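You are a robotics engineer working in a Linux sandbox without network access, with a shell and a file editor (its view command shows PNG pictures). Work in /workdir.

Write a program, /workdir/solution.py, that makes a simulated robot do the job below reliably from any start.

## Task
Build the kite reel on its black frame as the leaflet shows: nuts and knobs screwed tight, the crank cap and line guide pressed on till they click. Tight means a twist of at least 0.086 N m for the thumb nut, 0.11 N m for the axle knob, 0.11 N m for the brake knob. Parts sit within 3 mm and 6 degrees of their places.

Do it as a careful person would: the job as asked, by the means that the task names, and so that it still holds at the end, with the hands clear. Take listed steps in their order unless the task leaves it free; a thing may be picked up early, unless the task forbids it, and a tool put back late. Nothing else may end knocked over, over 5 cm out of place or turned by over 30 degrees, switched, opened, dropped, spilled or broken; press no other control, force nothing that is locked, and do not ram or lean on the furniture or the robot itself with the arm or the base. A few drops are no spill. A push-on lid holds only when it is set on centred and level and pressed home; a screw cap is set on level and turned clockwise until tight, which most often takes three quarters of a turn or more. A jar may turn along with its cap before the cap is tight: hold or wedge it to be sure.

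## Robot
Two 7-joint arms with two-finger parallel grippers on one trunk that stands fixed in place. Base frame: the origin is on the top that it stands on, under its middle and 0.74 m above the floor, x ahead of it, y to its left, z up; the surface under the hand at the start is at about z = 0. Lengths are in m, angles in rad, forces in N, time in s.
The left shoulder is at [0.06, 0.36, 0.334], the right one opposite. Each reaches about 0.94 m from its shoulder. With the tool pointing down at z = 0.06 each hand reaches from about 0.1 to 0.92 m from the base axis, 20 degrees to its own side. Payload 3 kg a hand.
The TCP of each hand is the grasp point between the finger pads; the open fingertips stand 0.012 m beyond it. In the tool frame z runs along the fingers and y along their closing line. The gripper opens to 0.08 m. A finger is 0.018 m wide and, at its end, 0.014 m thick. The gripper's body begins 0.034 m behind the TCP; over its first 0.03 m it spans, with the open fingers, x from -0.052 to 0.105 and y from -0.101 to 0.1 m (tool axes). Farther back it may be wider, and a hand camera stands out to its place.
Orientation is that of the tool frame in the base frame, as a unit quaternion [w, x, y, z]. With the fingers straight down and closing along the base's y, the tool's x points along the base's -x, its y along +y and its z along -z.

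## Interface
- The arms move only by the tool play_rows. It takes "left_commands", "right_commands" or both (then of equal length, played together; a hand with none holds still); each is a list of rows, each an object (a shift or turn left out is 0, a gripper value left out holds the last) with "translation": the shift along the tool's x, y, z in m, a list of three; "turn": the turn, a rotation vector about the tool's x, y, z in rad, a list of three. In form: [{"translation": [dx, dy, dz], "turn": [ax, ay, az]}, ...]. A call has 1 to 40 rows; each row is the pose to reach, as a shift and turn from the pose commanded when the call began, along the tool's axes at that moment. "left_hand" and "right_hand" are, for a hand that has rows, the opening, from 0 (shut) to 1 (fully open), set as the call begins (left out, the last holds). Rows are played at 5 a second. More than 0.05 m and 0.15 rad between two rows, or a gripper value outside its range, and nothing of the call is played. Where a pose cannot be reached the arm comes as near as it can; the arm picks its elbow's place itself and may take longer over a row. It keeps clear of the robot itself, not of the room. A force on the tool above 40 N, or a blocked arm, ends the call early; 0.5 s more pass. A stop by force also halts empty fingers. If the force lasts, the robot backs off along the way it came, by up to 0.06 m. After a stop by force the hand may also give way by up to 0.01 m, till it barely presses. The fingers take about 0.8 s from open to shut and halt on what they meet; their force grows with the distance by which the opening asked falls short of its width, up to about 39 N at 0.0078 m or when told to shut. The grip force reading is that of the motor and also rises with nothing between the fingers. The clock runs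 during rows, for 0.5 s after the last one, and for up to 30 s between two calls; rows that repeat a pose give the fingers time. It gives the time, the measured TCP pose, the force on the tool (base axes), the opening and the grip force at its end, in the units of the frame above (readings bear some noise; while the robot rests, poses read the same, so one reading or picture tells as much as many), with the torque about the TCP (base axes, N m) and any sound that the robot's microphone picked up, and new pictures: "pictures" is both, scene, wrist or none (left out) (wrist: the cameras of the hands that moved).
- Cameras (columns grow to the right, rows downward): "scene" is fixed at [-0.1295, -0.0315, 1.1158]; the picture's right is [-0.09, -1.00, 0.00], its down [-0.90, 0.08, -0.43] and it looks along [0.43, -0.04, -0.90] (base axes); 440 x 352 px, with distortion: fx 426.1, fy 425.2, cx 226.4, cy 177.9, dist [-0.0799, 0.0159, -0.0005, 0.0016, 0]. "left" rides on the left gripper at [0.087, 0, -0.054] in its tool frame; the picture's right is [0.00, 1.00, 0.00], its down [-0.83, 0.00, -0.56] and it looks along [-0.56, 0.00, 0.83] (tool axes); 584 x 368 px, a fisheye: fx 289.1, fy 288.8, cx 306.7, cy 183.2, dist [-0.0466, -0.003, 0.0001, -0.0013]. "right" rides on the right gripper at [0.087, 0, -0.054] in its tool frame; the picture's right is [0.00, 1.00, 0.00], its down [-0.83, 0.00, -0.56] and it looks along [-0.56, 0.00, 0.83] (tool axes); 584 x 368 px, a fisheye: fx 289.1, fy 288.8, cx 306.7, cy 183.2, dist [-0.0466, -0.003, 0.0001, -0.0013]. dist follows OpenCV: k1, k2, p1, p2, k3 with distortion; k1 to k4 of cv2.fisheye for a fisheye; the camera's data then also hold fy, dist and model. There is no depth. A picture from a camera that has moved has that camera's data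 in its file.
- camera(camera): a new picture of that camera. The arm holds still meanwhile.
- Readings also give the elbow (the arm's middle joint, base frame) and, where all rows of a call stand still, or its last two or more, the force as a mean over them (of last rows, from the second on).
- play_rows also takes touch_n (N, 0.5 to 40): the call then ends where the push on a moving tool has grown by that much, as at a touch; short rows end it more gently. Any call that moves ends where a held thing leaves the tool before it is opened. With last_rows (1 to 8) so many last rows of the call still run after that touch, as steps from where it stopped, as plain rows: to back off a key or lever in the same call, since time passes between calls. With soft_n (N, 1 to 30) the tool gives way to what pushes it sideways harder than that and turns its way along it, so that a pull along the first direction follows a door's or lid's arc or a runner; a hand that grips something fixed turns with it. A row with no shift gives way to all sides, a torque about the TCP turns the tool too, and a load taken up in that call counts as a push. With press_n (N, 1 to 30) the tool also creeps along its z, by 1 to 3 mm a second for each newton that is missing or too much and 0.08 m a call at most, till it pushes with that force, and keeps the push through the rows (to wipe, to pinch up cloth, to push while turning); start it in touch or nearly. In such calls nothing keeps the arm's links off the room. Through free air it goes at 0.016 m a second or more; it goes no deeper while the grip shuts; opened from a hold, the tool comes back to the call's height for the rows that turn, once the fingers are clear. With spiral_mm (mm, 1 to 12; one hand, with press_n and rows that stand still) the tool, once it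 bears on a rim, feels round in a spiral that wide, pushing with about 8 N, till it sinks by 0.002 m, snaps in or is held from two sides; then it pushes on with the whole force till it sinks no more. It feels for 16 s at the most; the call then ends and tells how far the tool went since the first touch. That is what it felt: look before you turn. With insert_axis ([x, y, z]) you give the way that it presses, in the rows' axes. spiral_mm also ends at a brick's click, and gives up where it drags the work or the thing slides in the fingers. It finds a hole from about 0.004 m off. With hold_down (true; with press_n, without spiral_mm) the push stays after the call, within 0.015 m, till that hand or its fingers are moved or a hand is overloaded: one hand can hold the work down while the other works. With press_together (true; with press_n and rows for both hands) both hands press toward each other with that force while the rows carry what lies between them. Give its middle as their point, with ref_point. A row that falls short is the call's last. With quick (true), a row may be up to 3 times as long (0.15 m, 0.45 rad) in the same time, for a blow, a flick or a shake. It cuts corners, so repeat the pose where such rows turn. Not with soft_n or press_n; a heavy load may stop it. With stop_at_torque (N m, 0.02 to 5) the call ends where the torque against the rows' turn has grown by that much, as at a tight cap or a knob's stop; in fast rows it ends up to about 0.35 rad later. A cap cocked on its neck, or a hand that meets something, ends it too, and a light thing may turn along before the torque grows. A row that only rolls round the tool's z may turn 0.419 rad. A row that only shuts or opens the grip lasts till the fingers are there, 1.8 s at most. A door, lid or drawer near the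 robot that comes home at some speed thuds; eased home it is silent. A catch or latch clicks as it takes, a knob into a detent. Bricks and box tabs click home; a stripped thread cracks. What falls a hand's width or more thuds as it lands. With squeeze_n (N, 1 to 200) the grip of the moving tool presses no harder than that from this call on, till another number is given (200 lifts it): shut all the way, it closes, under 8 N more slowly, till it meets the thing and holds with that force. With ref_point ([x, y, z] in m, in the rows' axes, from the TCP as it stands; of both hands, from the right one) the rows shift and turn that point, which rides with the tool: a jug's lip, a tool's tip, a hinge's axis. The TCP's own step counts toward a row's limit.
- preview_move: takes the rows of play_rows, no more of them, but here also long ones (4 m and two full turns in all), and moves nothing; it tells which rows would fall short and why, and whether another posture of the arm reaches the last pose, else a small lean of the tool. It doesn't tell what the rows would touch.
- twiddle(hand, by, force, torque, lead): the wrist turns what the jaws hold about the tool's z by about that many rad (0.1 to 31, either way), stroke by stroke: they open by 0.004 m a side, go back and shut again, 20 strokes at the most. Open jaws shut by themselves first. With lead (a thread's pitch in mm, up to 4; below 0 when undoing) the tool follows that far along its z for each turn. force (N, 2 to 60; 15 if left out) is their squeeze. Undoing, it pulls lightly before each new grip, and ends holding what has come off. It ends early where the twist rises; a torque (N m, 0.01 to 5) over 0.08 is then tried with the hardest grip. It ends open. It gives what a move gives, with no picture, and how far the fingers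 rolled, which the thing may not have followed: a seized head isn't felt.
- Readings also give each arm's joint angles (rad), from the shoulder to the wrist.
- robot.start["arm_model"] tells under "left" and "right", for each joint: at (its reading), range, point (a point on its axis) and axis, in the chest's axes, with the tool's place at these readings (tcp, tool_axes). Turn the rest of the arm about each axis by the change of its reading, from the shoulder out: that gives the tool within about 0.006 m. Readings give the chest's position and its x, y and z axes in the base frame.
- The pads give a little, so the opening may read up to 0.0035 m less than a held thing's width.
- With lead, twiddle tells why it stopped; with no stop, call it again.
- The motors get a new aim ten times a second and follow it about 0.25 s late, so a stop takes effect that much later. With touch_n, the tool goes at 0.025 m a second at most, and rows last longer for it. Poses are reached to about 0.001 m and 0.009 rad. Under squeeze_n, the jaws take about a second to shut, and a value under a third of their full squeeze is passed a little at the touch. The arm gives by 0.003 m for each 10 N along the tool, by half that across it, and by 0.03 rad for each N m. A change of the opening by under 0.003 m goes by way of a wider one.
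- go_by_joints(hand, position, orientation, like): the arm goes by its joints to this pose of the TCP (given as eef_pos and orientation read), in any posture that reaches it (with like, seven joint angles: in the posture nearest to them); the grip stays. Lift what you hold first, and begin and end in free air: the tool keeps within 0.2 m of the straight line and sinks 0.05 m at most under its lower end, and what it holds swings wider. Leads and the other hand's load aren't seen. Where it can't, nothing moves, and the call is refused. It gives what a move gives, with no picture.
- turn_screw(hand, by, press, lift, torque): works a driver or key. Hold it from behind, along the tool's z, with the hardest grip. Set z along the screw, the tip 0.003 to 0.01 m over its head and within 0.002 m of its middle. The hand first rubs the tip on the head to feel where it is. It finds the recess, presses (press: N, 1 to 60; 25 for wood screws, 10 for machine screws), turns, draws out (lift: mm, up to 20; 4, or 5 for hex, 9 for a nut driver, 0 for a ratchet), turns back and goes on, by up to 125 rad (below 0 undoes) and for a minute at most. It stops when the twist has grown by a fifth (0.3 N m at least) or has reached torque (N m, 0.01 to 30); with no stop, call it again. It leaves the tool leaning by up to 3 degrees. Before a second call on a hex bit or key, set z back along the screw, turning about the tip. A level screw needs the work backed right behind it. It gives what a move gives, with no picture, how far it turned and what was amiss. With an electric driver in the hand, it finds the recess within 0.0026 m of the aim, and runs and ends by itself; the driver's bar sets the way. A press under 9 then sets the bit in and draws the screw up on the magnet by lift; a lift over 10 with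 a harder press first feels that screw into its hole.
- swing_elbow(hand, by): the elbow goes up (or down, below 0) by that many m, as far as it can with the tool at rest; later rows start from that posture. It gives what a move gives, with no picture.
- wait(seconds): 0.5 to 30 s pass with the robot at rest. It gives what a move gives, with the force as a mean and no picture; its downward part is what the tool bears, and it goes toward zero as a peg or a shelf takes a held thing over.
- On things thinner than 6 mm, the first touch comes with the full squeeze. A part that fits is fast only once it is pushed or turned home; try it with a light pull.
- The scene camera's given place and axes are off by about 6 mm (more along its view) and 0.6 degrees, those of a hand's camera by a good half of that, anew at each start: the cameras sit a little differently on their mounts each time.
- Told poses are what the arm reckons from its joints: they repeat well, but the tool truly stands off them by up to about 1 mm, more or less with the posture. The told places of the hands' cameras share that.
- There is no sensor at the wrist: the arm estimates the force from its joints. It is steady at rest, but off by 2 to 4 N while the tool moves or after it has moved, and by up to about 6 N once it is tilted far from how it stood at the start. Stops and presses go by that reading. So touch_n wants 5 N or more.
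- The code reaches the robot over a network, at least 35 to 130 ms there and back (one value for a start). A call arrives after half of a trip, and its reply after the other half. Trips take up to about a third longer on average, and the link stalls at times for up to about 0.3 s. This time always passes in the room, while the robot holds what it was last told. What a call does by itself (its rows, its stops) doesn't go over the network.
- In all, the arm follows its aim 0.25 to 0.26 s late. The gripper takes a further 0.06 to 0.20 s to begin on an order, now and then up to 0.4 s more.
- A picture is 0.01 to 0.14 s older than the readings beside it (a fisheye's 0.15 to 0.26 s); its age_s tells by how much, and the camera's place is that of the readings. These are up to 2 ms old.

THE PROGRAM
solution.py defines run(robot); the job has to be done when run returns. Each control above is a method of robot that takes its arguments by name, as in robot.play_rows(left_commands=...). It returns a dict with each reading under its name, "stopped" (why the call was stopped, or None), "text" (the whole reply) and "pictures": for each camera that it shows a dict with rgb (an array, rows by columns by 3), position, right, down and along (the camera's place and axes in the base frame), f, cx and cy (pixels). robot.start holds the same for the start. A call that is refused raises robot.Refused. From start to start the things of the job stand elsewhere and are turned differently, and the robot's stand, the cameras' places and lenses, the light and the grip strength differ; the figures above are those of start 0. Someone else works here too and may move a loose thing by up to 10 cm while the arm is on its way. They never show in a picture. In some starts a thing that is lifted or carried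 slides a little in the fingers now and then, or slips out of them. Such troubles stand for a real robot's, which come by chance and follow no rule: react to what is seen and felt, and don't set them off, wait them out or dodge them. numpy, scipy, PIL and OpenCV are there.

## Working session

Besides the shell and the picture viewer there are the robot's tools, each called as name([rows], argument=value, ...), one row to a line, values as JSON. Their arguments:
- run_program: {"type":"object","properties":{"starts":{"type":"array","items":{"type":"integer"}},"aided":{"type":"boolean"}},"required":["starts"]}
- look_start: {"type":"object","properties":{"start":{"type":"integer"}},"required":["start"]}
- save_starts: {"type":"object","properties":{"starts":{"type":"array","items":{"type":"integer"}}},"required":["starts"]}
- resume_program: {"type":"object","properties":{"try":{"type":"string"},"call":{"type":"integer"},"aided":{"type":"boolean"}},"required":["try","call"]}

Start 0 reads:
time: 0.0
left_eef_pos: [0.5451, -0.0466, 0.3302]
left_orientation: [0.0, 0.0, 1.0, 0.0]
left_ft_force: [0.0, 0.0, 0.0]
left_ft_torque: [0.0, 0.0, 0.0]
left_grip_width: 0.0799
left_finger_force: 0.1
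left_joint angles: [0.639, 0.26, 0.065, 1.731, -0.017, 1.152, 0.71]
left_elbow: [0.186, 0.26, 0.6179]
right_eef_pos: [0.4458, -0.4676, 0.2792]
right_orientation: [0.0, 0.0, 1.0, 0.0]
right_ft_force: [0.0, 0.0, 0.0]
right_ft_torque: [0.0, 0.0, 0.0]
right_grip_width: 0.0799
right_finger_force: 0.2
right_joint angles: [-0.295, -0.38, 0.023, 2.616, 0.01, 0.906, -0.281]
right_elbow: [0.022, -0.346, 0.6579]
chest position: [-0.0001, 0.0, 0.3339]
chest axes: [[1.0, 0.0, 0.0], [0.0, 1.0, 0.0], [0.0, 0.0, 1.0]]
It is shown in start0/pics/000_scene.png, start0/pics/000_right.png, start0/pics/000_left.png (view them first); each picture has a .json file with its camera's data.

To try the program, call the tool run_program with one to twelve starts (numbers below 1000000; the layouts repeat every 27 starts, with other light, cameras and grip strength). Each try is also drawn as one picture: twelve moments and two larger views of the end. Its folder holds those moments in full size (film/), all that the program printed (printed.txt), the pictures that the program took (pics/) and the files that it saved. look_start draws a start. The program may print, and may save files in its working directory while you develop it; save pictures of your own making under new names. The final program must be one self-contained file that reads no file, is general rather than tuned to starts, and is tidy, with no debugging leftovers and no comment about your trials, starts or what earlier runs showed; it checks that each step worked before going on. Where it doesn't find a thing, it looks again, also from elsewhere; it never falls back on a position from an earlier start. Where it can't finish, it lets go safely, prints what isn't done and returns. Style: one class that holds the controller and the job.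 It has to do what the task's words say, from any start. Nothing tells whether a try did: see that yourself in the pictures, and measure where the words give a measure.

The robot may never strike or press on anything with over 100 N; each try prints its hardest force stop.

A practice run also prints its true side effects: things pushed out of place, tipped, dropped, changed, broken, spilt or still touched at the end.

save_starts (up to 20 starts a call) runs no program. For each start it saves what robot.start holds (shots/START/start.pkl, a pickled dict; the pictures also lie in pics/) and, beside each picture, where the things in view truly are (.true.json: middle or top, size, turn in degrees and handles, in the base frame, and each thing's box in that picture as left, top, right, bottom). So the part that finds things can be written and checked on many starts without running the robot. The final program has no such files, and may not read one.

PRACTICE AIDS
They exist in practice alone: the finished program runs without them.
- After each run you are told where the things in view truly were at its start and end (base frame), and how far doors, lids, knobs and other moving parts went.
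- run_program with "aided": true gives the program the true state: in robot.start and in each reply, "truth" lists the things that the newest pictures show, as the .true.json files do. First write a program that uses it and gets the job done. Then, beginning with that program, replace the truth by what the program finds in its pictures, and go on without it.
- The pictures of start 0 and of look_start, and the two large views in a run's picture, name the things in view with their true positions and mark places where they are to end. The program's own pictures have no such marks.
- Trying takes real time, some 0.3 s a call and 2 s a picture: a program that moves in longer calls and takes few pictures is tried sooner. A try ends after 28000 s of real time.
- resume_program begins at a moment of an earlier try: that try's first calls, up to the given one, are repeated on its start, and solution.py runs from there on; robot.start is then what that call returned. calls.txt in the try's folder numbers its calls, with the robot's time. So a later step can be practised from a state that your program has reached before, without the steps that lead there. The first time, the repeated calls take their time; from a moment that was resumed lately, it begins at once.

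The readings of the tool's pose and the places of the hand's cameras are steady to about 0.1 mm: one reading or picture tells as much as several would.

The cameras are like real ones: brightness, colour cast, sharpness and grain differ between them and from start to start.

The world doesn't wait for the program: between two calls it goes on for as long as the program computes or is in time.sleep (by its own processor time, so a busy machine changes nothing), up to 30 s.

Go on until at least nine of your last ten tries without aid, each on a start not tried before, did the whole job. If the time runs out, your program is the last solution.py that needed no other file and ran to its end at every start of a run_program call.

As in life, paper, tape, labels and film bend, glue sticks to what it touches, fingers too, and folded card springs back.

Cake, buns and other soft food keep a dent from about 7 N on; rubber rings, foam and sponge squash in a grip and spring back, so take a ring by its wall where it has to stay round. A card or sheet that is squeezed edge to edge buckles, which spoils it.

```bash
cd /workdir; ls -laR . | head -50; cat start0/pics/*.json; nproc; free -g; python3 -c "import cv2, numpy, scipy; print(cv2.__version__, numpy.__version__, scipy.__version__)"; pip list 2>/dev/null
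```

```text
.:
total 16
drwxr-xr-x  4 agent agent 4096 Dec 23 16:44 .
drwxr-xr-x 22 root  root  4096 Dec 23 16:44 ..
drwxr-xr-x  2 agent agent 4096 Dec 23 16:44 pics
drwxr-xr-x  3 agent agent 4096 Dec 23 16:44 start0

./pics:
total 8
drwxr-xr-x 2 agent agent 4096 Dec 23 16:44 .
drwxr-xr-x 4 agent agent 4096 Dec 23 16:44 ..

./start0:
total 12
drwxr-xr-x 3 agent agent 4096 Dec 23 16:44 .
drwxr-xr-x 4 agent agent 4096 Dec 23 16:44 ..
drwxr-xr-x 2 agent agent 4096 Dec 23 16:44 pics

./start0/pics:
total 820
drwxr-xr-x 2 agent agent   4096 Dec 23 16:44 .
drwxr-xr-x 3 agent agent   4096 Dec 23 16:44 ..
-rw-r--r-- 1 agent agent    269 Jan  1  1970 000_left.json
-rw-r--r-- 1 agent agent 327064 Jan  1  1970 000_left.png
-rw-r--r-- 1 agent agent    271 Jan  1  1970 000_right.json
-rw-r--r-- 1 agent agent 260859 Jan  1  1970 000_right.png
-rw-r--r-- 1 agent agent    277 Jan  1  1970 000_scene.json
-rw-r--r-- 1 agent agent 225371 Jan  1  1970 000_scene.png
{"position": [0.4582, -0.0468, 0.3843], "right": [0.0006, 1.0, -0.001], "down": [0.8264, -0.0, 0.563], "along": [0.563, -0.0012, -0.8264], "f": 289.1, "cx": 306.7, "cy": 183.2, "fy": 288.8, "dist": [-0.0466, -0.003, 0.0001, -0.0013], "model": "fisheye", "age_s": 0.212}{"position": [0.3592, -0.4684, 0.3328], "right": [0.0013, 1.0, -0.001], "down": [0.8258, -0.0005, 0.564], "along": [0.564, -0.0016, -0.8258], "f": 289.1, "cx": 306.7, "cy": 183.2, "fy": 288.8, "dist": [-0.0466, -0.003, 0.0001, -0.0013], "model": "fisheye", "age_s": 0.23}{"position": [-0.1295, -0.0315, 1.1158], "right": [-0.0926, -0.9957, 0.0], "down": [-0.8982, 0.0835, -0.4317], "along": [0.4298, -0.04, -0.902], "f": 426.1, "cx": 226.4, "cy": 177.9, "fy": 425.2, "dist": [-0.0799, 0.0159, -0.0005, 0.0016, 0], "model": "radial", "age_s": 0.046}2
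               total        used        free      shared  buff/cache   available
Mem:               3           0           3           0           0           3
Swap:              0           0           0
4.12.0 2.3.5 1.16.1
```

View /workdir/start0/pics/000_scene.png

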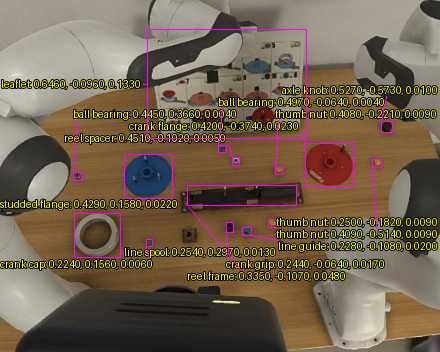

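View /workdir/start0/pics/000_left.png

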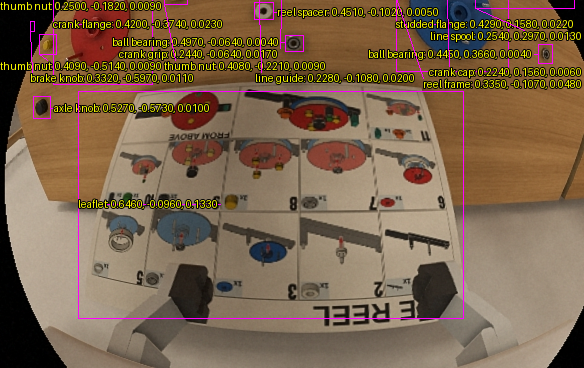

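View /workdir/start0/pics/000_right.png

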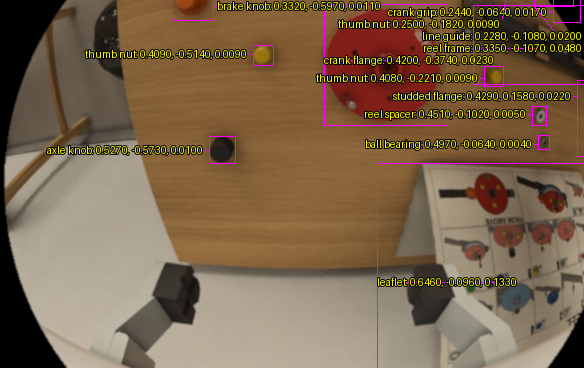

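save_starts(starts=[0,1,2,3,4,5,6,7,8,9,10,11,12,13,14,15,16,17,18,19])

```text
shots/0: start.pkl, pics/000_scene.true.json, pics/000_right.true.json, pics/000_left.true.json
shots/1: start.pkl, pics/000_scene.true.json, pics/000_right.true.json, pics/000_left.true.json
shots/2: start.pkl, pics/000_scene.true.json, pics/000_right.true.json, pics/000_left.true.json
shots/3: start.pkl, pics/000_scene.true.json, pics/000_right.true.json, pics/000_left.true.json
shots/4: start.pkl, pics/000_scene.true.json, pics/000_right.true.json, pics/000_left.true.json
shots/5: start.pkl, pics/000_scene.true.json, pics/000_right.true.json, pics/000_left.true.json
shots/6: start.pkl, pics/000_scene.true.json, pics/000_right.true.json, pics/000_left.true.json
shots/7: start.pkl, pics/000_scene.true.json, pics/000_right.true.json, pics/000_left.true.json
shots/8: start.pkl, pics/000_scene.true.json, pics/000_right.true.json, pics/000_left.true.json
shots/9: start.pkl, pics/000_scene.true.json, pics/000_right.true.json, pics/000_left.true.json
shots/10: start.pkl, pics/000_scene.true.json, pics/000_right.true.json, pics/000_left.true.json
shots/11: start.pkl, pics/000_scene.true.json, pics/000_right.true.json, pics/000_left.true.json
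shots/12: start.pkl, pics/000_scene.true.json, pics/000_right.true.json, pics/000_left.true.json
shots/13: start.pkl, pics/000_scene.true.json, pics/000_right.true.json, pics/000_left.true.json
shots/14: start.pkl, pics/000_scene.true.json, pics/000_right.true.json, pics/000_left.true.json
shots/15: start.pkl, pics/000_scene.true.json, pics/000_right.true.json, pics/000_left.true.json
shots/16: start.pkl, pics/000_scene.true.json, pics/000_right.true.json, pics/000_left.true.json
shots/17: start.pkl, pics/000_scene.true.json, pics/000_right.true.json, pics/000_left.true.json
shots/18: start.pkl, pics/000_scene.true.json, pics/000_right.true.json, pics/000_left.true.json
shots/19: start.pkl, pics/000_scene.true.json, pics/000_right.true.json, pics/000_left.true.json
```

look_start(start=1)

```text
time: 0.0
left_eef_pos: [0.6365, -0.0042, 0.2903]
left_orientation: [0.001, 0.0, 1.0, 0.0]
left_ft_force: [0.0, 0.0, 0.0]
left_ft_torque: [0.0, 0.0, 0.0]
left_grip_width: 0.0801
left_finger_force: 0.2
left_joint angles: [0.492, 0.447, 0.087, 1.559, -0.042, 1.136, 0.588]
left_elbow: [0.242, 0.254, 0.5842]
right_eef_pos: [0.4931, -0.4177, 0.2762]
right_orientation: [-0.003, 0.002, 1.0, 0.001]
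right_ft_force: [0.0, 0.0, 0.0]
right_ft_torque: [0.0, 0.0, 0.0]
right_grip_width: 0.0801
right_finger_force: 0.1
right_joint angles: [-0.155, -0.257, 0.023, 2.508, 0.009, 0.897, -0.136]
right_elbow: [0.06, -0.3579, 0.661]
chest position: [0.0001, -0.0, 0.334]
chest axes: [[1.0, 0.0, 0.0], [0.0, 1.0, 0.0], [0.0, 0.0, 1.0]]
pictures: runs/002_start1/pics/000_scene.png, runs/002_start1/pics/000_right.png, runs/002_start1/pics/000_left.png
```

```bash
cd /workdir; ls -R shots/0 runs; cat shots/0/pics/000_scene.true.json; echo; python3 -c "
import pickle
s=pickle.load(open('shots/0/start.pkl','rb'))
for k,v in s.items():
    if k=='pictures':
        for n,p in v.items(): print(n,{a:(b if a!='rgb' else b.shape) for a,b in p.items()})
    else: print(k,v)
"
```

```text
runs:
002_start1

runs/002_start1:
pics

runs/002_start1/pics:
000_left.json
000_left.png
000_right.json
000_right.png
000_scene.json
000_scene.png

shots/0:
pics
start.pkl

shots/0/pics:
000_left.json
000_left.png
000_left.true.json
000_right.json
000_right.png
000_right.true.json
000_scene.json
000_scene.png
000_scene.true.json
{"time_s": 0.0, "things": [{"name": "reel spacer", "centre": [0.451, -0.102, 0.005], "size": [0.022, 0.022, 0.01], "yaw": -179.0, "tilt": 0, "foot_top_z": [0.0, 0.01], "box": [232, 157, 239, 165]}, {"name": "studded flange", "centre": [0.429, 0.158, 0.022], "size": [0.14, 0.14, 0.044], "yaw": -86.0, "tilt": 0, "foot_top_z": [0.0, 0.044], "box": [124, 154, 172, 198]}, {"name": "line spool", "centre": [0.254, 0.297, 0.013], "size": [0.116, 0.114, 0.026], "yaw": -49.0, "tilt": 0, "foot_top_z": [0.0, 0.026], "box": [74, 213, 120, 257]}, {"name": "crank flange", "centre": [0.42, -0.374, 0.023], "size": [0.14, 0.14, 0.046], "yaw": 40.0, "tilt": 0, "foot_top_z": [0.0, 0.046], "box": [305, 143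, 353, 186]}, {"name": "ball bearing", "centre": [0.445, 0.366, 0.004], "size": [0.022, 0.022, 0.007], "yaw": -153.0, "tilt": 0, "foot_top_z": [0.0, 0.007], "box": [73, 172, 82, 180]}, {"name": "ball bearing", "centre": [0.497, -0.064, 0.004], "size": [0.022, 0.022, 0.007], "yaw": 21.0, "tilt": 0, "foot_top_z": [0.0, 0.007], "box": [218, 145, 226, 152]}, {"name": "crank grip", "centre": [0.244, -0.064, 0.017], "size": [0.02, 0.02, 0.034], "yaw": -37.0, "tilt": 0, "foot_top_z": [0.0, 0.034], "box": [226, 222, 233, 232]}, {"name": "thumb nut", "centre": [0.25, -0.182, 0.009], "size": [0.019, 0.019, 0.017], "yaw": 112.0, "tilt": 0, "foot_top_z": [0.0, 0.017], "box": [268, 219, 276, 227]}, {"name": "thumb nut", "centre": [0.408, -0.221, 0.009], "size": [0.019, 0.019, 0.017], "yaw": -7.0, "tilt": 0, "foot_top_z": [0.0, 0.017], "box": [275, 167, 282, 174]}, {"name": "thumb nut", "centre": [0.409, -0.514, 0.009], "size": [0.019, 0.019, 0.017], "yaw": -22.0, "tilt": 0, "foot_top_z": [0.0, 0.017], "box": [372, 159, 381, 167]}, {"name": "axle knob", "centre": [0.527, -0.573, 0.01], "size": [0.03, 0.03, 0.02], "yaw": -166.0, "tilt": 0, "foot_top_z": [0.0, 0.02], "box": [381, 121, 392, 132]}, {"name": "brake knob", "centre": [0.332, -0.597, 0.011], "size": [0.04, 0.04, 0.022], "yaw": -93.0, "tilt": 0, "foot_top_z": [0.0, 0.022]}, {"name": "crank cap", "centre": [0.224, 0.156, 0.006], "size": [0.016, 0.016, 0.012], "yaw": 74.0, "tilt": 0, "foot_top_z": [0.0, 0.012], "box": [146, 239, 152, 246]}, {"name": "line guide", "centre": [0.228, -0.108, 0.02], "size": [0.012, 0.022, 0.04], "yaw": 159.0, "tilt": 0, "foot_top_z": [0.0, 0.04], "box": [242, 227, 251, 235]}, {"name": "leaflet", "centre": [0.646, -0.096, 0.133], "size": [0.42, 0.193, 0.265], "yaw": -90.0, "tilt": 0, "foot_top_z": [0.0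, 0.265], "box": [147, 29, 306, 138]}, {"name": "reel frame", "centre": [0.335, -0.107, 0.048], "size": [0.306, 0.028, 0.084], "yaw": -90.0, "tilt": 0, "foot_top_z": [0.006, 0.09], "box": [187, 185, 296, 205]}]}
stopped None
text time: 0.0
left_eef_pos: [0.5451, -0.0466, 0.3302]
left_orientation: [0.0, 0.0, 1.0, 0.0]
left_ft_force: [0.0, 0.0, 0.0]
left_ft_torque: [0.0, 0.0, 0.0]
left_grip_width: 0.0799
left_finger_force: 0.1
left_joint angles: [0.639, 0.26, 0.065, 1.731, -0.017, 1.152, 0.71]
left_elbow: [0.186, 0.26, 0.6179]
right_eef_pos: [0.4458, -0.4676, 0.2792]
right_orientation: [0.0, 0.0, 1.0, 0.0]
right_ft_force: [0.0, 0.0, 0.0]
right_ft_torque: [0.0, 0.0, 0.0]
right_grip_width: 0.0799
right_finger_force: 0.2
right_joint angles: [-0.295, -0.38, 0.023, 2.616, 0.01, 0.906, -0.281]
right_elbow: [0.022, -0.346, 0.6579]
chest position: [-0.0001, 0.0, 0.3339]
chest axes: [[1.0, 0.0, 0.0], [0.0, 1.0, 0.0], [0.0, 0.0, 1.0]]
time 0.0
left_eef_pos [0.5451, -0.0466, 0.3302]
left_orientation [0.0, 0.0, 1.0, 0.0]
left_ft_force [0.0, 0.0, 0.0]
left_ft_torque [0.0, 0.0, 0.0]
left_grip_width 0.0799
left_finger_force 0.1
left_joint angles [0.639, 0.26, 0.065, 1.731, -0.017, 1.152, 0.71]
left_elbow [0.186, 0.26, 0.6179]
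right_eef_pos [0.4458, -0.4676, 0.2792]
right_orientation [0.0, 0.0, 1.0, 0.0]
right_ft_force [0.0, 0.0, 0.0]
right_ft_torque [0.0, 0.0, 0.0]
right_grip_width 0.0799
right_finger_force 0.2
right_joint angles [-0.295, -0.38, 0.023, 2.616, 0.01, 0.906, -0.281]
right_elbow [0.022, -0.346, 0.6579]
chest position [-0.0001, 0.0, 0.3339]
chest axes [[1.0, 0.0, 0.0], [0.0, 1.0, 0.0], [0.0, 0.0, 1.0]]
scene {'position': array([-0.1295, -0.0315,  1.1158]), 'right': array([-0.0926, -0.9957,  0.    ]), 'down': array([-0.8982,  0.0835, -0.4317]), 'along': array([ 0.4298, -0.04  , -0.902 ]), 'f': 426.1, 'cx': 226.4, 'cy': 177.9, 'fy': 425.2, 'dist': array([-0.0799,  0.0159, -0.0005,  0.0016,  0.    ]), 'model': 'radial', 'age_s': 0.046, 'rgb': (352, 440, 3)}
right {'position': array([ 0.3592, -0.4684,  0.3328]), 'right': array([ 0.0013,  1.    , -0.001 ]), 'down': array([ 8.258e-01, -5.000e-04,  5.640e-01]), 'along': array([ 0.564 , -0.0016, -0.8258]), 'f': 289.1, 'cx': 306.7, 'cy': 183.2, 'fy': 288.8, 'dist': array([-0.0466, -0.003 ,  0.0001, -0.0013]), 'model': 'fisheye', 'age_s': 0.23, 'rgb': (368, 584, 3)}
left {'position': array([ 0.4582, -0.0468,  0.3843]), 'right': array([ 6.e-04,  1.e+00, -1.e-03]), 'down': array([ 0.8264, -0.    ,  0.563 ]), 'along': array([ 0.563 , -0.0012, -0.8264]), 'f': 289.1, 'cx': 306.7, 'cy': 183.2, 'fy': 288.8, 'dist': array([-0.0466, -0.003 ,  0.0001, -0.0013]), 'model': 'fisheye', 'age_s': 0.212, 'rgb': (368, 584, 3)}
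arm_model {'left': {'at': [0.63949, 0.2597, 0.06458, 1.73084, -0.01815, 1.15227, 0.70948], 'range': [[-2.86234, 2.86234], [-1.72788, 1.72788], [-2.86234, 2.86234], [0.10472, 3.03687], [-2.86234, 2.86234], [-0.57596, 3.12414], [-3.64774, 2.07694]], 'point': [[0.06, 0.36, 0.0], [0.06, 0.36, 0.0], [0.1251, 0.3116, 0.3054], [0.1858, 0.2598, 0.2843], [0.4784, 0.0107, 0.2034], [0.4784, 0.0107, 0.2034], [0.5451, -0.0466, 0.0964]], 'axis': [[0.0, 0.0, -1.0], [0.5968, 0.8024, 0.0], [-0.206, 0.1532, -0.9665], [0.6456, 0.7635, -0.0165], [-0.6932, 0.5949, 0.4069], [0.6513, 0.7589, 0.0], [0.0004, -0.0003, 1.0]], 'slides': [False, False, False, False, False, False, False], 'tcp': [0.5451, -0.0466, -0.0036], 'tool_axes': [[-1.0, -0.0003, 0.0004], [-0.0003, 1.0, 0.0003], [-0.0004, 0.0003, -1.0]]}, 'right': {'at': [-0.29461, -0.38031, 0.02217, 2.61555, 0.01134, 0.90565, -0.28065], 'range': [[-2.86234, 2.86234], [-1.72788, 1.72788], [-2.86234, 2.86234], [0.10472, 3.03687], [-2.86234, 2.86234], [-0.57596, 3.12414], [-3.64774, 2.07694]], 'point': [[0.06, -0.36, 0.0], [0.06, -0.36, 0.0], [-0.0522, -0.3259, 0.2935], [0.0216, -0.3464, 0.3241], [0.3612, -0.4434, 0.1522], [0.3612, -0.4434, 0.1522], [0.4458, -0.4677, 0.0453]], 'axis': [[0.0, 0.0, 1.0], [0.2904, 0.9569, 0.0], [-0.3551, 0.1078, 0.9286], [0.2706, 0.9627, -0.0083], [0.7565, -0.2179, -0.6167], [0.2773, 0.9608, 0.0006], [0.0008, 0.0004, -1.0]], 'slides': [False, False, False, False, False, False, False], 'tcp': [0.4459, -0.4677, -0.0547], 'tool_axes': [[-1.0, 0.0004, -0.0008], [0.0004, 1.0, 0.0004], [0.0008, 0.0004, -1.0]]}}
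```

View /workdir/runs/002_start1/pics/000_scene.png

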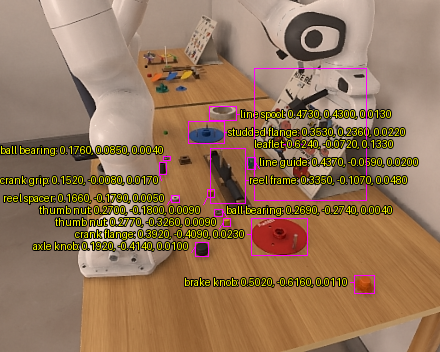

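save_starts(starts=[20,21,22,23,24,25,26,27,28,29,30,31,32,33,34,35,36,37,38,39])

```text
shots/20: start.pkl, pics/000_scene.true.json, pics/000_right.true.json, pics/000_left.true.json
shots/21: start.pkl, pics/000_scene.true.json, pics/000_right.true.json, pics/000_left.true.json
shots/22: start.pkl, pics/000_scene.true.json, pics/000_right.true.json, pics/000_left.true.json
shots/23: start.pkl, pics/000_scene.true.json, pics/000_right.true.json, pics/000_left.true.json
shots/24: start.pkl, pics/000_scene.true.json, pics/000_right.true.json, pics/000_left.true.json
shots/25: start.pkl, pics/000_scene.true.json, pics/000_right.true.json, pics/000_left.true.json
shots/26: start.pkl, pics/000_scene.true.json, pics/000_right.true.json, pics/000_left.true.json
shots/27: start.pkl, pics/000_scene.true.json, pics/000_right.true.json, pics/000_left.true.json
shots/28: start.pkl, pics/000_scene.true.json, pics/000_right.true.json, pics/000_left.true.json
shots/29: start.pkl, pics/000_scene.true.json, pics/000_right.true.json, pics/000_left.true.json
shots/30: start.pkl, pics/000_scene.true.json, pics/000_right.true.json, pics/000_left.true.json
shots/31: start.pkl, pics/000_scene.true.json, pics/000_right.true.json, pics/000_left.true.json
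shots/32: start.pkl, pics/000_scene.true.json, pics/000_right.true.json, pics/000_left.true.json
shots/33: start.pkl, pics/000_scene.true.json, pics/000_right.true.json, pics/000_left.true.json
shots/34: start.pkl, pics/000_scene.true.json, pics/000_right.true.json, pics/000_left.true.json
shots/35: start.pkl, pics/000_scene.true.json, pics/000_right.true.json, pics/000_left.true.json
shots/36: start.pkl, pics/000_scene.true.json, pics/000_right.true.json, pics/000_left.true.json
shots/37: start.pkl, pics/000_scene.true.json, pics/000_right.true.json, pics/000_left.true.json
shots/38: start.pkl, pics/000_scene.true.json, pics/000_right.true.json, pics/000_left.true.json
shots/39: start.pkl, pics/000_scene.true.json, pics/000_right.true.json, pics/000_left.true.json
```

```bash
cd /workdir; mkdir -p tools view; cat > tools/mont.py <<'E'
import sys,cv2,numpy as np
def mont(ims,cols):
    h=max(i.shape[0] for i in ims); w=max(i.shape[1] for i in ims)
    rows=(len(ims)+cols-1)//cols
    o=np.zeros((rows*h,cols*w,3),np.uint8)
    for k,i in enumerate(ims):
        o[(k//cols)*h:(k//cols)*h+i.shape[0],(k%cols)*w:(k%cols)*w+i.shape[1]]=i
    return o
if __name__=='__main__':
    out=sys.argv[1]; cols=int(sys.argv[2])
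    ims=[]
    for f in sys.argv[3:]:
        i=cv2.imread(f); cv2.putText(i,f[-30:],(3,12),0,0.4,(0,255,255),1); ims.append(i)
    cv2.imwrite(out,mont(ims,cols))
E
python3 tools/mont.py view/m.png 4 $(for i in $(seq 0 11); do echo shots/$i/pics/000_scene.png; done)
```

```text
(no output)
```

View /workdir/view/m.png

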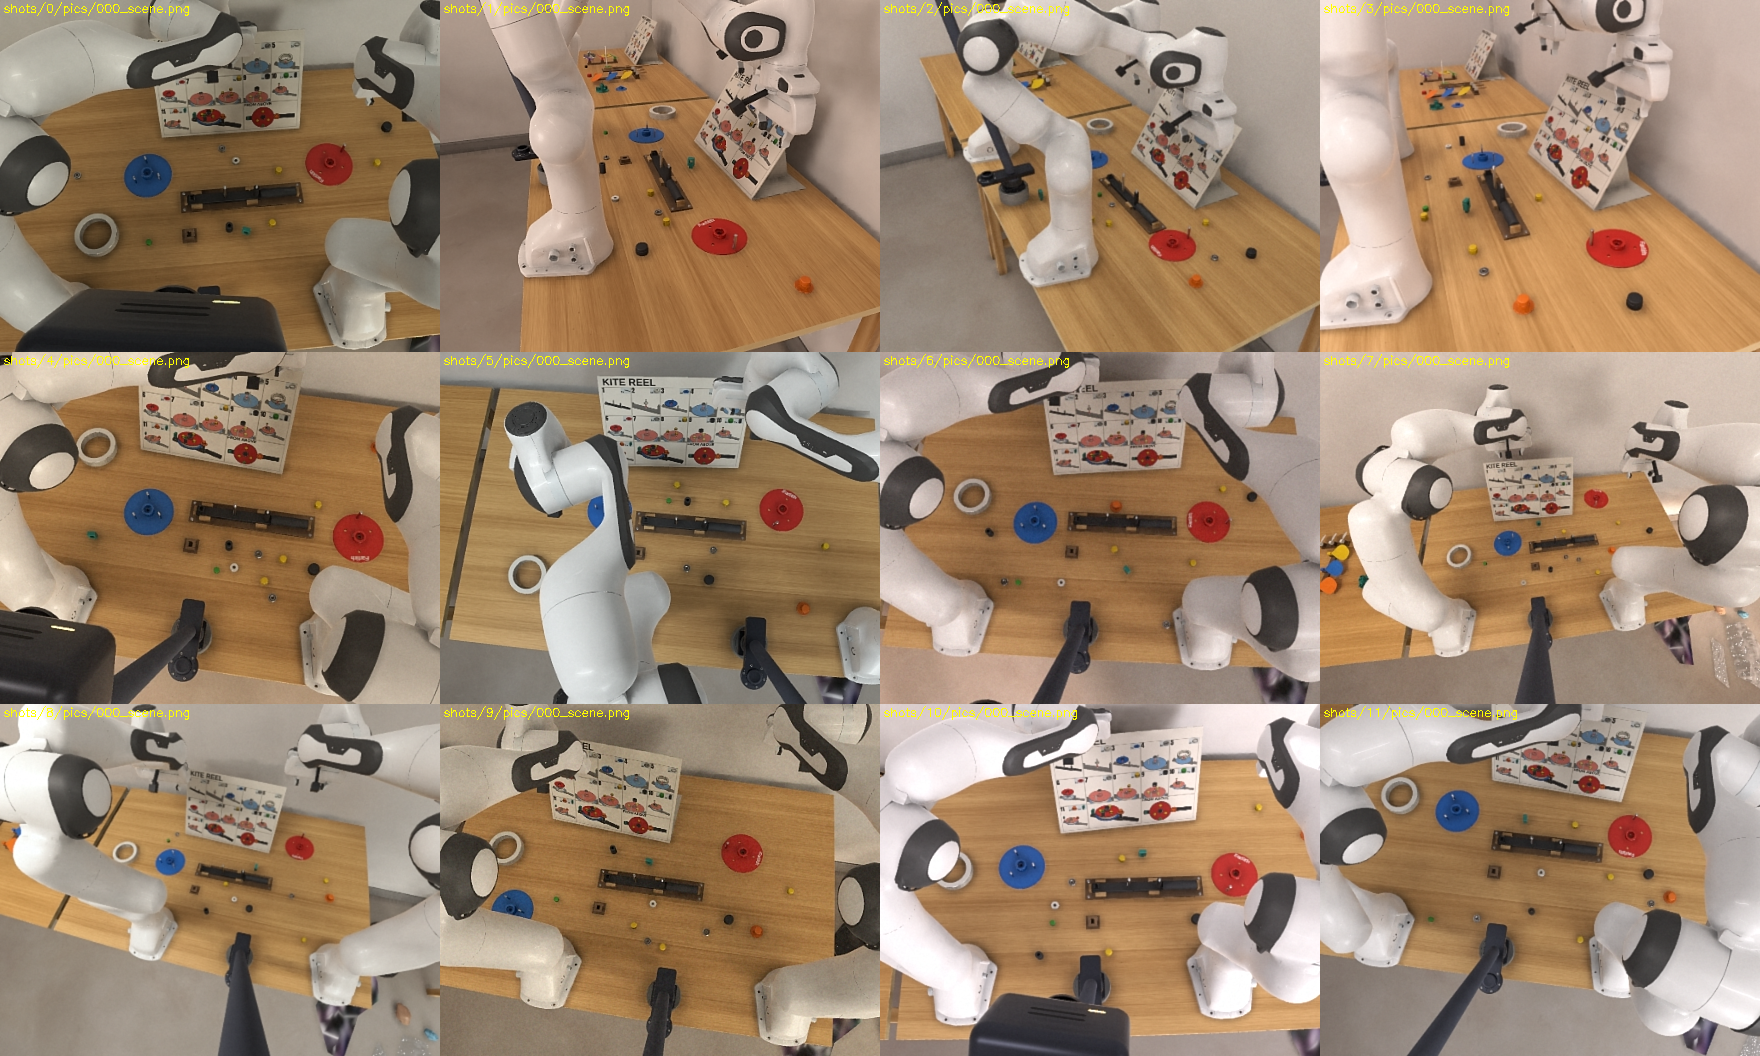

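```bash
cd /workdir; cat > tools/truth.py <<'E'
import json,glob,numpy as np
def truth(i):
    T=[]
    for c in ('scene','left','right'):
        for t in json.load(open(f'/workdir/shots/{i}/pics/000_{c}.true.json'))['things']:
            if not any(u['name']==t['name'] and u['centre']==t['centre'] for u in T): T.append(t)
    return T
if __name__=='__main__':
    import collections,pickle
    D=collections.defaultdict(list)
    for i in range(40):
        T=truth(i)
        for t in T: D[t['name']].append((i,t['centre'],t['yaw'],t['size'],t['tilt'],[k for k in t if k not in('name','centre','size','yaw','tilt','foot_top_z','box')]))
    for n,L in D.items():
        c=np.array([l[1] for l in L]); y=np.array([l[2] for l in L])
        print(n,len(L),c.min(0),c.max(0),y.min(),y.max(),set(tuple(l[3]) for l in L),set(l[4] for l in L),set(tuple(l[5]) for l in L))
    for l in D['reel frame']: print(l[:3],end=' ')
    print()
    for l in D['leaflet']: print(l[:3],end=' ')
    print()
    for i in range(40):
        s=pickle.load(open(f'/workdir/shots/{i}/start.pkl','rb'))
        print(i,s['left_eef_pos'],s['right_eef_pos'],s['chest position'],s['pictures']['scene']['position'],s['pictures']['left']['f'],s['pictures']['left']['cx'],s['pictures']['left']['cy'],s['pictures']['right']['f'],s['pictures']['left']['rgb'].shape,len(truth(i)))
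E
python3 tools/truth.py
```

```text
reel spacer 34 [ 0.065 -0.261  0.005] [0.451 0.515 0.005] -179.0 153.0 {(0.022, 0.022, 0.01)} {0} {()}
studded flange 40 [0.186 0.047 0.022] [0.479 0.525 0.022] -138.0 171.0 {(0.14, 0.14, 0.044)} {0} {()}
line spool 40 [0.137 0.275 0.013] [0.51  0.738 0.013] -168.0 177.0 {(0.116, 0.114, 0.026)} {0} {()}
crank flange 40 [ 0.138 -0.486  0.023] [0.592 0.012 0.023] -120.0 179.0 {(0.14, 0.14, 0.046)} {0} {()}
ball bearing 76 [ 0.03  -0.599  0.004] [0.503 0.483 0.004] -177.0 178.0 {(0.022, 0.022, 0.007)} {0} {()}
crank grip 39 [ 0.091 -0.195  0.017] [0.435 0.569 0.017] -163.0 160.0 {(0.02, 0.02, 0.034)} {0} {()}
thumb nut 115 [ 0.028 -0.614  0.009] [0.612 0.246 0.009] -178.0 177.0 {(0.019, 0.019, 0.017)} {0} {()}
axle knob 39 [ 0.113 -0.611  0.01 ] [0.527 0.125 0.01 ] -166.0 178.0 {(0.03, 0.03, 0.02)} {0} {()}
brake knob 39 [ 0.077 -0.673  0.011] [0.614 0.03  0.011] -146.0 169.0 {(0.04, 0.04, 0.022)} {0} {()}
crank cap 34 [ 0.067 -0.126  0.006] [0.52  0.665 0.006] -177.0 146.0 {(0.016, 0.016, 0.012)} {0} {()}
line guide 40 [ 0.032 -0.168  0.02 ] [0.459 0.599 0.02 ] -180.0 179.0 {(0.012, 0.022, 0.04)} {0} {()}
leaflet 40 [ 0.511 -0.129  0.133] [0.646 0.271 0.133] -95.0 -83.0 {(0.42, 0.193, 0.265)} {0} {()}
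reel frame 37 [ 0.235 -0.207  0.048] [0.335 0.193 0.048] -90.0 -90.0 {(0.306, 0.028, 0.084)} {0} {()}
(0, [0.335, -0.107, 0.048], -90.0) (1, [0.335, -0.107, 0.048], -90.0) (2, [0.335, -0.207, 0.048], -90.0) (3, [0.335, -0.107, 0.048], -90.0) (4, [0.335, -0.107, 0.048], -90.0) (5, [0.335, 0.193, 0.048], -90.0) (6, [0.335, -0.107, 0.048], -90.0) (7, [0.335, -0.157, 0.048], -90.0) (9, [0.335, 0.093, 0.048], -90.0) (11, [0.335, -0.107, 0.048], -90.0) (12, [0.335, -0.007, 0.048], -90.0) (13, [0.335, -0.207, 0.048], -90.0) (14, [0.285, 0.143, 0.048], -90.0) (15, [0.335, -0.007, 0.048], -90.0) (16, [0.285, 0.043, 0.048], -90.0) (17, [0.335, -0.007, 0.048], -90.0) (18, [0.235, -0.057, 0.048], -90.0) (19, [0.335, -0.057, 0.048], -90.0) (20, [0.335, -0.207, 0.048], -90.0) (21, [0.335, -0.007, 0.048], -90.0) (22, [0.335, 0.093, 0.048], -90.0) (23, [0.335, 0.093, 0.048], -90.0) (24, [0.335, -0.107, 0.048], -90.0) (25, [0.335, -0.107, 0.048], -90.0) (26, [0.335, 0.193, 0.048], -90.0) (27, [0.335, -0.107, 0.048], -90.0) (28, [0.335, -0.107, 0.048], -90.0) (29, [0.335, -0.207, 0.048], -90.0) (30, [0.335, -0.107, 0.048], -90.0) (31, [0.335, -0.107, 0.048], -90.0) (32, [0.335, 0.193, 0.048], -90.0) (33, [0.335, -0.107, 0.048], -90.0) (34, [0.335, -0.157, 0.048], -90.0) (35, [0.335, 0.093, 0.048], -90.0) (36, [0.335, 0.093, 0.048], -90.0) (38, [0.335, -0.107, 0.048], -90.0) (39, [0.335, -0.007, 0.048], -90.0) 
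(0, [0.646, -0.096, 0.133], -90.0) (1, [0.624, -0.072, 0.133], -86.0) (2, [0.601, -0.129, 0.133], -91.0) (3, [0.624, -0.018, 0.133], -83.0) (4, [0.59, 0.03, 0.133], -93.0) (5, [0.621, 0.271, 0.133], -86.0) (6, [0.612, -0.074, 0.133], -84.0) (7, [0.603, -0.029, 0.133], -92.0) (8, [0.598, 0.161, 0.133], -93.0) (9, [0.603, 0.253, 0.133], -95.0) (10, [0.58, -0.113, 0.133], -85.0) (11, [0.617, -0.12, 0.133], -93.0) (12, [0.595, 0.135, 0.133], -88.0) (13, [0.594, -0.079, 0.133], -88.0) (14, [0.565, 0.172, 0.133], -83.0) (15, [0.612, -0.026, 0.133], -84.0) (16, [0.555, 0.144, 0.133], -90.0) (17, [0.613, 0.107, 0.133], -86.0) (18, [0.511, -0.006, 0.133], -92.0) (19, [0.575, 0.005, 0.133], -92.0) (20, [0.609, -0.106, 0.133], -87.0) (21, [0.586, 0.116, 0.133], -91.0) (22, [0.606, 0.217, 0.133], -94.0) (23, [0.605, 0.186, 0.133], -89.0) (24, [0.608, -0.01, 0.133], -94.0) (25, [0.64, -0.059, 0.133], -87.0) (26, [0.623, 0.238, 0.133], -90.0) (27, [0.646, -0.096, 0.133], -90.0) (28, [0.624, -0.072, 0.133], -86.0) (29, [0.601, -0.129, 0.133], -91.0) (30, [0.624, -0.018, 0.133], -83.0) (31, [0.59, 0.03, 0.133], -93.0) (32, [0.621, 0.271, 0.133], -86.0) (33, [0.612, -0.074, 0.133], -84.0) (34, [0.603, -0.029, 0.133], -92.0) (35, [0.598, 0.161, 0.133], -93.0) (36, [0.604, 0.253, 0.133], -95.0) (37, [0.58, -0.113, 0.133], -85.0) (38, [0.617, -0.12, 0.133], -93.0) (39, [0.595, 0.136, 0.133], -88.0) 
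0 [0.5451, -0.0466, 0.3302] [0.4458, -0.4676, 0.2792] [-0.0001, 0.0, 0.3339] [-0.1295 -0.0315  1.1158] 289.1 306.7 183.2 289.1 (368, 584, 3) 16
1 [0.6365, -0.0042, 0.2903] [0.4931, -0.4177, 0.2762] [0.0001, -0.0, 0.334] [ 0.0685 -1.0623  0.5981] 289.1 306.7 183.2 289.1 (368, 584, 3) 14
2 [0.4844, -0.0254, 0.3254] [0.3555, -0.4825, 0.3476] [0.0, 0.0002, 0.334] [-0.3057 -1.2484  0.8804] 289.1 306.7 183.2 289.1 (368, 584, 3) 15
3 [0.5861, 0.1892, 0.3478] [0.6176, -0.2655, 0.2865] [-0.0, -0.0001, 0.334] [ 0.1495 -0.9949  0.5401] 289.1 306.7 183.2 289.1 (368, 584, 3) 16
4 [0.5553, -0.0734, 0.3536] [0.3759, -0.4449, 0.3096] [-0.0001, 0.0, 0.3339] [-0.1027 -0.1101  1.1439] 289.1 306.7 183.2 289.1 (368, 584, 3) 16
5 [0.3432, 0.4932, 0.3293] [0.5539, 0.0843, 0.3293] [0.0, 0.0, 0.3337] [0.0692 0.2433 1.1574] 289.1 306.7 183.2 289.1 (368, 584, 3) 16
6 [0.6059, 0.0778, 0.3067] [0.4838, -0.3079, 0.3547] [0.0, -0.0001, 0.3339] [-0.0578 -0.071   1.1566] 289.1 306.7 183.2 289.1 (368, 584, 3) 16
7 [0.6817, 0.0474, 0.2905] [0.4483, -0.4715, 0.3186] [0.0, 0.0001, 0.3339] [-0.0913 -0.0103  0.8913] 289.1 306.7 183.2 289.1 (368, 584, 3) 14
8 [0.5325, 0.4099, 0.2799] [0.5935, -0.1226, 0.3357] [0.0001, 0.0001, 0.334] [-0.0991  0.015   0.8853] 289.1 306.7 183.2 289.1 (368, 584, 3) 14
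9 [0.5532, 0.3811, 0.2544] [0.6458, -0.2573, 0.3445] [0.0001, 0.0001, 0.334] [ 0.0089 -0.0099  1.1162] 289.1 306.7 183.2 289.1 (368, 584, 3) 16
10 [0.5813, 0.0337, 0.2979] [0.4477, -0.5008, 0.3231] [-0.0003, -0.0, 0.334] [-0.1111 -0.0496  1.2386] 289.1 306.7 183.2 289.1 (368, 584, 3) 15
11 [0.5508, -0.1, 0.3503] [0.4496, -0.499, 0.3254] [0.0001, -0.0001, 0.3341] [ 0.0211 -0.1275  1.1456] 289.1 306.7 183.2 289.1 (368, 584, 3) 16
12 [0.5856, 0.2443, 0.2701] [0.5623, -0.232, 0.3007] [0.0002, -0.0, 0.334] [-0.0366 -0.0872  1.1312] 289.1 306.7 183.2 289.1 (368, 584, 3) 16
13 [0.55, -0.1032, 0.3137] [0.3664, -0.5526, 0.2656] [0.0001, -0.0, 0.334] [ 0.0316 -0.088   1.145 ] 289.1 306.7 183.2 289.1 (368, 584, 3) 16
14 [0.4926, 0.3815, 0.2586] [0.485, 0.0106, 0.2777] [0.0, -0.0, 0.3338] [-0.0986  0.0176  0.8863] 289.1 306.7 183.2 289.1 (368, 584, 3) 14
15 [0.6142, 0.1695, 0.2864] [0.5598, -0.3194, 0.3248] [0.0, -0.0002, 0.334] [-0.1402  0.2335  1.2187] 289.1 306.7 183.2 289.1 (368, 584, 3) 15
16 [0.4483, 0.4411, 0.315] [0.5155, -0.0056, 0.3452] [0.0001, 0.0001, 0.3341] [-0.0793 -0.0183  1.108 ] 289.1 306.7 183.2 289.1 (368, 584, 3) 16
17 [0.5463, 0.1229, 0.2605] [0.5269, -0.3567, 0.3087] [0.0, -0.0001, 0.334] [-0.4342 -1.5414  0.6332] 289.1 306.7 183.2 289.1 (368, 584, 3) 12
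18 [0.4845, -0.027, 0.2535] [0.4451, -0.379, 0.2753] [-0.0, 0.0, 0.334] [-0.0709 -0.0573  1.1332] 289.1 306.7 183.2 289.1 (368, 584, 3) 15
19 [0.5672, 0.2259, 0.2574] [0.5191, -0.3212, 0.2959] [-0.0002, 0.0002, 0.334] [-0.0271 -0.0443  1.1623] 289.1 306.7 183.2 289.1 (368, 584, 3) 15
20 [0.4844, -0.0199, 0.3372] [0.4596, -0.4871, 0.3542] [0.0001, 0.0001, 0.334] [-0.0421  0.011   1.1923] 289.1 306.7 183.2 289.1 (368, 584, 3) 15
21 [0.5291, 0.1769, 0.3469] [0.5255, -0.1725, 0.3383] [-0.0001, -0.0001, 0.3342] [-0.0588 -0.025   1.1498] 289.1 306.7 183.2 289.1 (368, 584, 3) 16
22 [0.5347, 0.4176, 0.3001] [0.5667, -0.0517, 0.3535] [-0.0001, -0.0002, 0.334] [-0.1159 -0.0534  1.1176] 289.1 306.7 183.2 289.1 (368, 584, 3) 15
23 [0.3807, 0.5709, 0.3541] [0.5188, 0.0901, 0.3212] [0.0, 0.0, 0.334] [-0.2789 -0.3585  0.9156] 289.1 306.7 183.2 289.1 (368, 584, 3) 16
24 [0.5018, 0.149, 0.3558] [0.467, -0.3249, 0.356] [-0.0001, 0.0001, 0.3341] [-0.0974 -0.0344  1.1329] 289.1 306.7 183.2 289.1 (368, 584, 3) 16
25 [0.5311, -0.0186, 0.3126] [0.496, -0.4805, 0.249] [-0.0001, 0.0002, 0.334] [ 0.1233 -0.9497  0.7003] 289.1 306.7 183.2 289.1 (368, 584, 3) 16
26 [0.1927, 0.7582, 0.2519] [0.5176, 0.0577, 0.2931] [0.0001, 0.0, 0.334] [-0.3915 -0.4004  0.6791] 289.1 306.7 183.2 289.1 (368, 584, 3) 16
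27 [0.4843, -0.027, 0.2792] [0.4682, -0.4761, 0.3437] [-0.0001, -0.0001, 0.3342] [-0.0621 -0.8434  0.8156] 289.1 306.7 183.2 289.1 (368, 584, 3) 16
28 [0.6132, -0.0408, 0.339] [0.4469, -0.3969, 0.3442] [0.0001, 0.0, 0.3342] [-0.099  -0.0033  0.8841] 289.1 306.7 183.2 289.1 (368, 584, 3) 15
29 [0.6156, -0.0405, 0.349] [0.327, -0.494, 0.2827] [0.0001, 0.0, 0.3342] [-0.0078 -0.1006  1.2122] 289.1 306.7 183.2 289.1 (368, 584, 3) 16
30 [0.5667, 0.2089, 0.2577] [0.5304, -0.2543, 0.277] [0.0, 0.0001, 0.3339] [ 0.1197 -0.8023  0.8485] 289.1 306.7 183.2 289.1 (368, 584, 3) 16
31 [0.5236, -0.0315, 0.3399] [0.4609, -0.5197, 0.2977] [0.0, -0.0002, 0.334] [-0.0762 -0.0901  1.1414] 289.1 306.7 183.2 289.1 (368, 584, 3) 16
32 [0.4289, 0.5165, 0.3356] [0.5949, 0.0199, 0.3302] [0.0001, -0.0001, 0.3341] [-0.167  -0.3912  0.8061] 289.1 306.7 183.2 289.1 (368, 584, 3) 15
33 [0.63, 0.1736, 0.3123] [0.5049, -0.2996, 0.2721] [-0.0, -0.0002, 0.334] [ 0.1335 -0.8933  0.7226] 289.1 306.7 183.2 289.1 (368, 584, 3) 15
34 [0.5834, -0.0363, 0.3325] [0.3991, -0.4267, 0.2805] [-0.0, 0.0, 0.3341] [-0.0187 -0.9103  0.6892] 289.1 306.7 183.2 289.1 (368, 584, 3) 15
35 [0.4785, 0.3425, 0.3526] [0.6665, -0.1814, 0.3498] [-0.0, 0.0001, 0.3339] [-0.1143  0.0486  1.1231] 289.1 306.7 183.2 289.1 (368, 584, 3) 16
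36 [0.5249, 0.352, 0.3034] [0.5629, -0.1992, 0.3145] [0.0, -0.0001, 0.3342] [0.1655 1.0199 0.6786] 289.1 306.7 183.2 289.1 (368, 584, 3) 15
37 [0.6296, -0.0014, 0.294] [0.4588, -0.4909, 0.3099] [-0.0001, 0.0001, 0.3341] [-0.2482  0.2091  1.5073] 289.1 306.7 183.2 289.1 (368, 584, 3) 14
38 [0.61, -0.0075, 0.2912] [0.3873, -0.5391, 0.271] [-0.0, -0.0001, 0.3339] [ 0.0286 -0.1216  1.1394] 289.1 306.7 183.2 289.1 (368, 584, 3) 16
39 [0.5161, 0.2164, 0.2497] [0.5782, -0.1942, 0.2547] [0.0003, 0.0, 0.3341] [-0.2005 -0.36    0.9636] 289.1 306.7 183.2 289.1 (368, 584, 3) 15
```

```bash
cd /workdir; cat > tools/base.py <<'E'
import numpy as np, cv2, pickle
from scipy.spatial.transform import Rotation as Rot
def quat(q): return Rot.from_quat([q[1],q[2],q[3],q[0]]).as_matrix()
def toq(R):
    q=Rot.from_matrix(R).as_quat(); return [float(q[3]),float(q[0]),float(q[1]),float(q[2])]
DOWN=np.diag([-1.,1,-1])
def Rz(a): return Rot.from_rotvec([0,0,a]).as_matrix()
def Ry(a): return Rot.from_rotvec([0,a,0]).as_matrix()
def Rx(a): return Rot.from_rotvec([a,0,0]).as_matrix()
CAM=np.array([0.087,0,-0.054])
class B:
    def __init__(s,robot):
        s.r=robot; s.last=robot.start; s.n=0
    def pose(s,h): return np.array(s.last[h+'_eef_pos']),quat(s.last[h+'_orientation'])
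    def call(s,name,**k):
        r=getattr(s.r,name)(**k)
        if 'left_eef_pos' in r: s.last=r
        return r
    def rows(s,h,p,R,step=0.04,ang=0.13):
        p0,R0=s.pose(h)
        d=R0.T@(np.array(p)-p0); w=Rot.from_matrix(R0.T@R).as_rotvec()
        n=int(max(1,np.ceil(np.linalg.norm(d)/step),np.ceil(np.linalg.norm(w)/ang)))
        return [{'translation':(d*k/n).tolist(),'turn':(w*k/n).tolist()} for k in range(1,n+1)]
    def move(s,h,p,R,step=0.04,hand=None,hold=1,**k):
        rows=s.rows(h,p,R,step); rows+= [rows[-1]]*hold
        if hand is not None: k[h+'_hand']=hand
        r=s.call('play_rows',**{h+'_commands':rows[:40]},**k)
        q,Q=s.pose(h)
        print(h,'->',np.round(p,4),'err',np.round(q-p,4),np.round(Rot.from_matrix(Q@R.T).as_rotvec(),3),r['stopped'],r[h+'_ft_force'],r[h+'_grip_width'],'t',r['time'])
        return r
    def look(s,h,name):
        r=s.call('camera',camera=h); p=r['pictures'][h]
        pickle.dump((p,s.pose(h) if h!='scene' else None,r.get('truth')),open(name+'.pkl','wb'))
        cv2.imwrite(name+'.png',p['rgb'][::-1,::-1,::-1] if h!='scene' else p['rgb'][:,:,::-1])
        return p
    def camto(s,h,c,R,**k): return s.move(h,np.array(c)-R@CAM,R,**k)
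E
cat tools/base.py > solution.py; cat >> solution.py <<'E'
def run(robot):
    b=B(robot); h='left'
    print(robot.start.keys())
    R=Ry(-0.42)@DOWN
    b.move(h,[0.42,-0.05,0.34],DOWN)
    b.camto(h,[0.36,-0.096,0.30],R); b.look(h,'leaf_all')
    k=0
    for z,x in ((0.25,0.50),(0.19,0.465),(0.13,0.435)):
        for y in (0.04,-0.096,-0.23)[::1 if k%2==0 else -1]:
            b.camto(h,[x,y,z],R); r=b.look(h,f'leaf_{z}_{y}')
        k+=1
    print(b.last['text'])
    b.move(h,[0.40,-0.1,0.3],DOWN)
    for i,(yaw,c) in enumerate([(0,[0.22,-0.107,0.22]),(0,[0.25,-0.03,0.16]),(0,[0.25,-0.17,0.16]),(0,[0.35,0.158,0.15]),(0,[0.19,0.297,0.15]),(0,[0.17,0.05,0.12]),(0,[0.18,-0.1,0.12])]):
        b.camto(h,c,Rz(yaw)@DOWN); b.look(h,f'part{i}')
    b.move(h,[0.35,0.2,0.3],DOWN)
    h='right'
    for i,(yaw,c) in enumerate([(0,[0.34,-0.374,0.15]),(0,[0.45,-0.57,0.11]),(0,[0.27,-0.59,0.11]),(0,[0.35,-0.51,0.11]),(0,[0.39,-0.08,0.12])]):
        b.move(h,b.pose(h)[0]*[1,1,0]+[0,0,0.17],DOWN)
        b.move(h,np.array(c)*[1,1,0]+[0.087,0,0.17],DOWN)
        b.camto(h,c,Rz(yaw)@DOWN); b.look(h,f'partr{i}')
E
```

```text
(no output)
```

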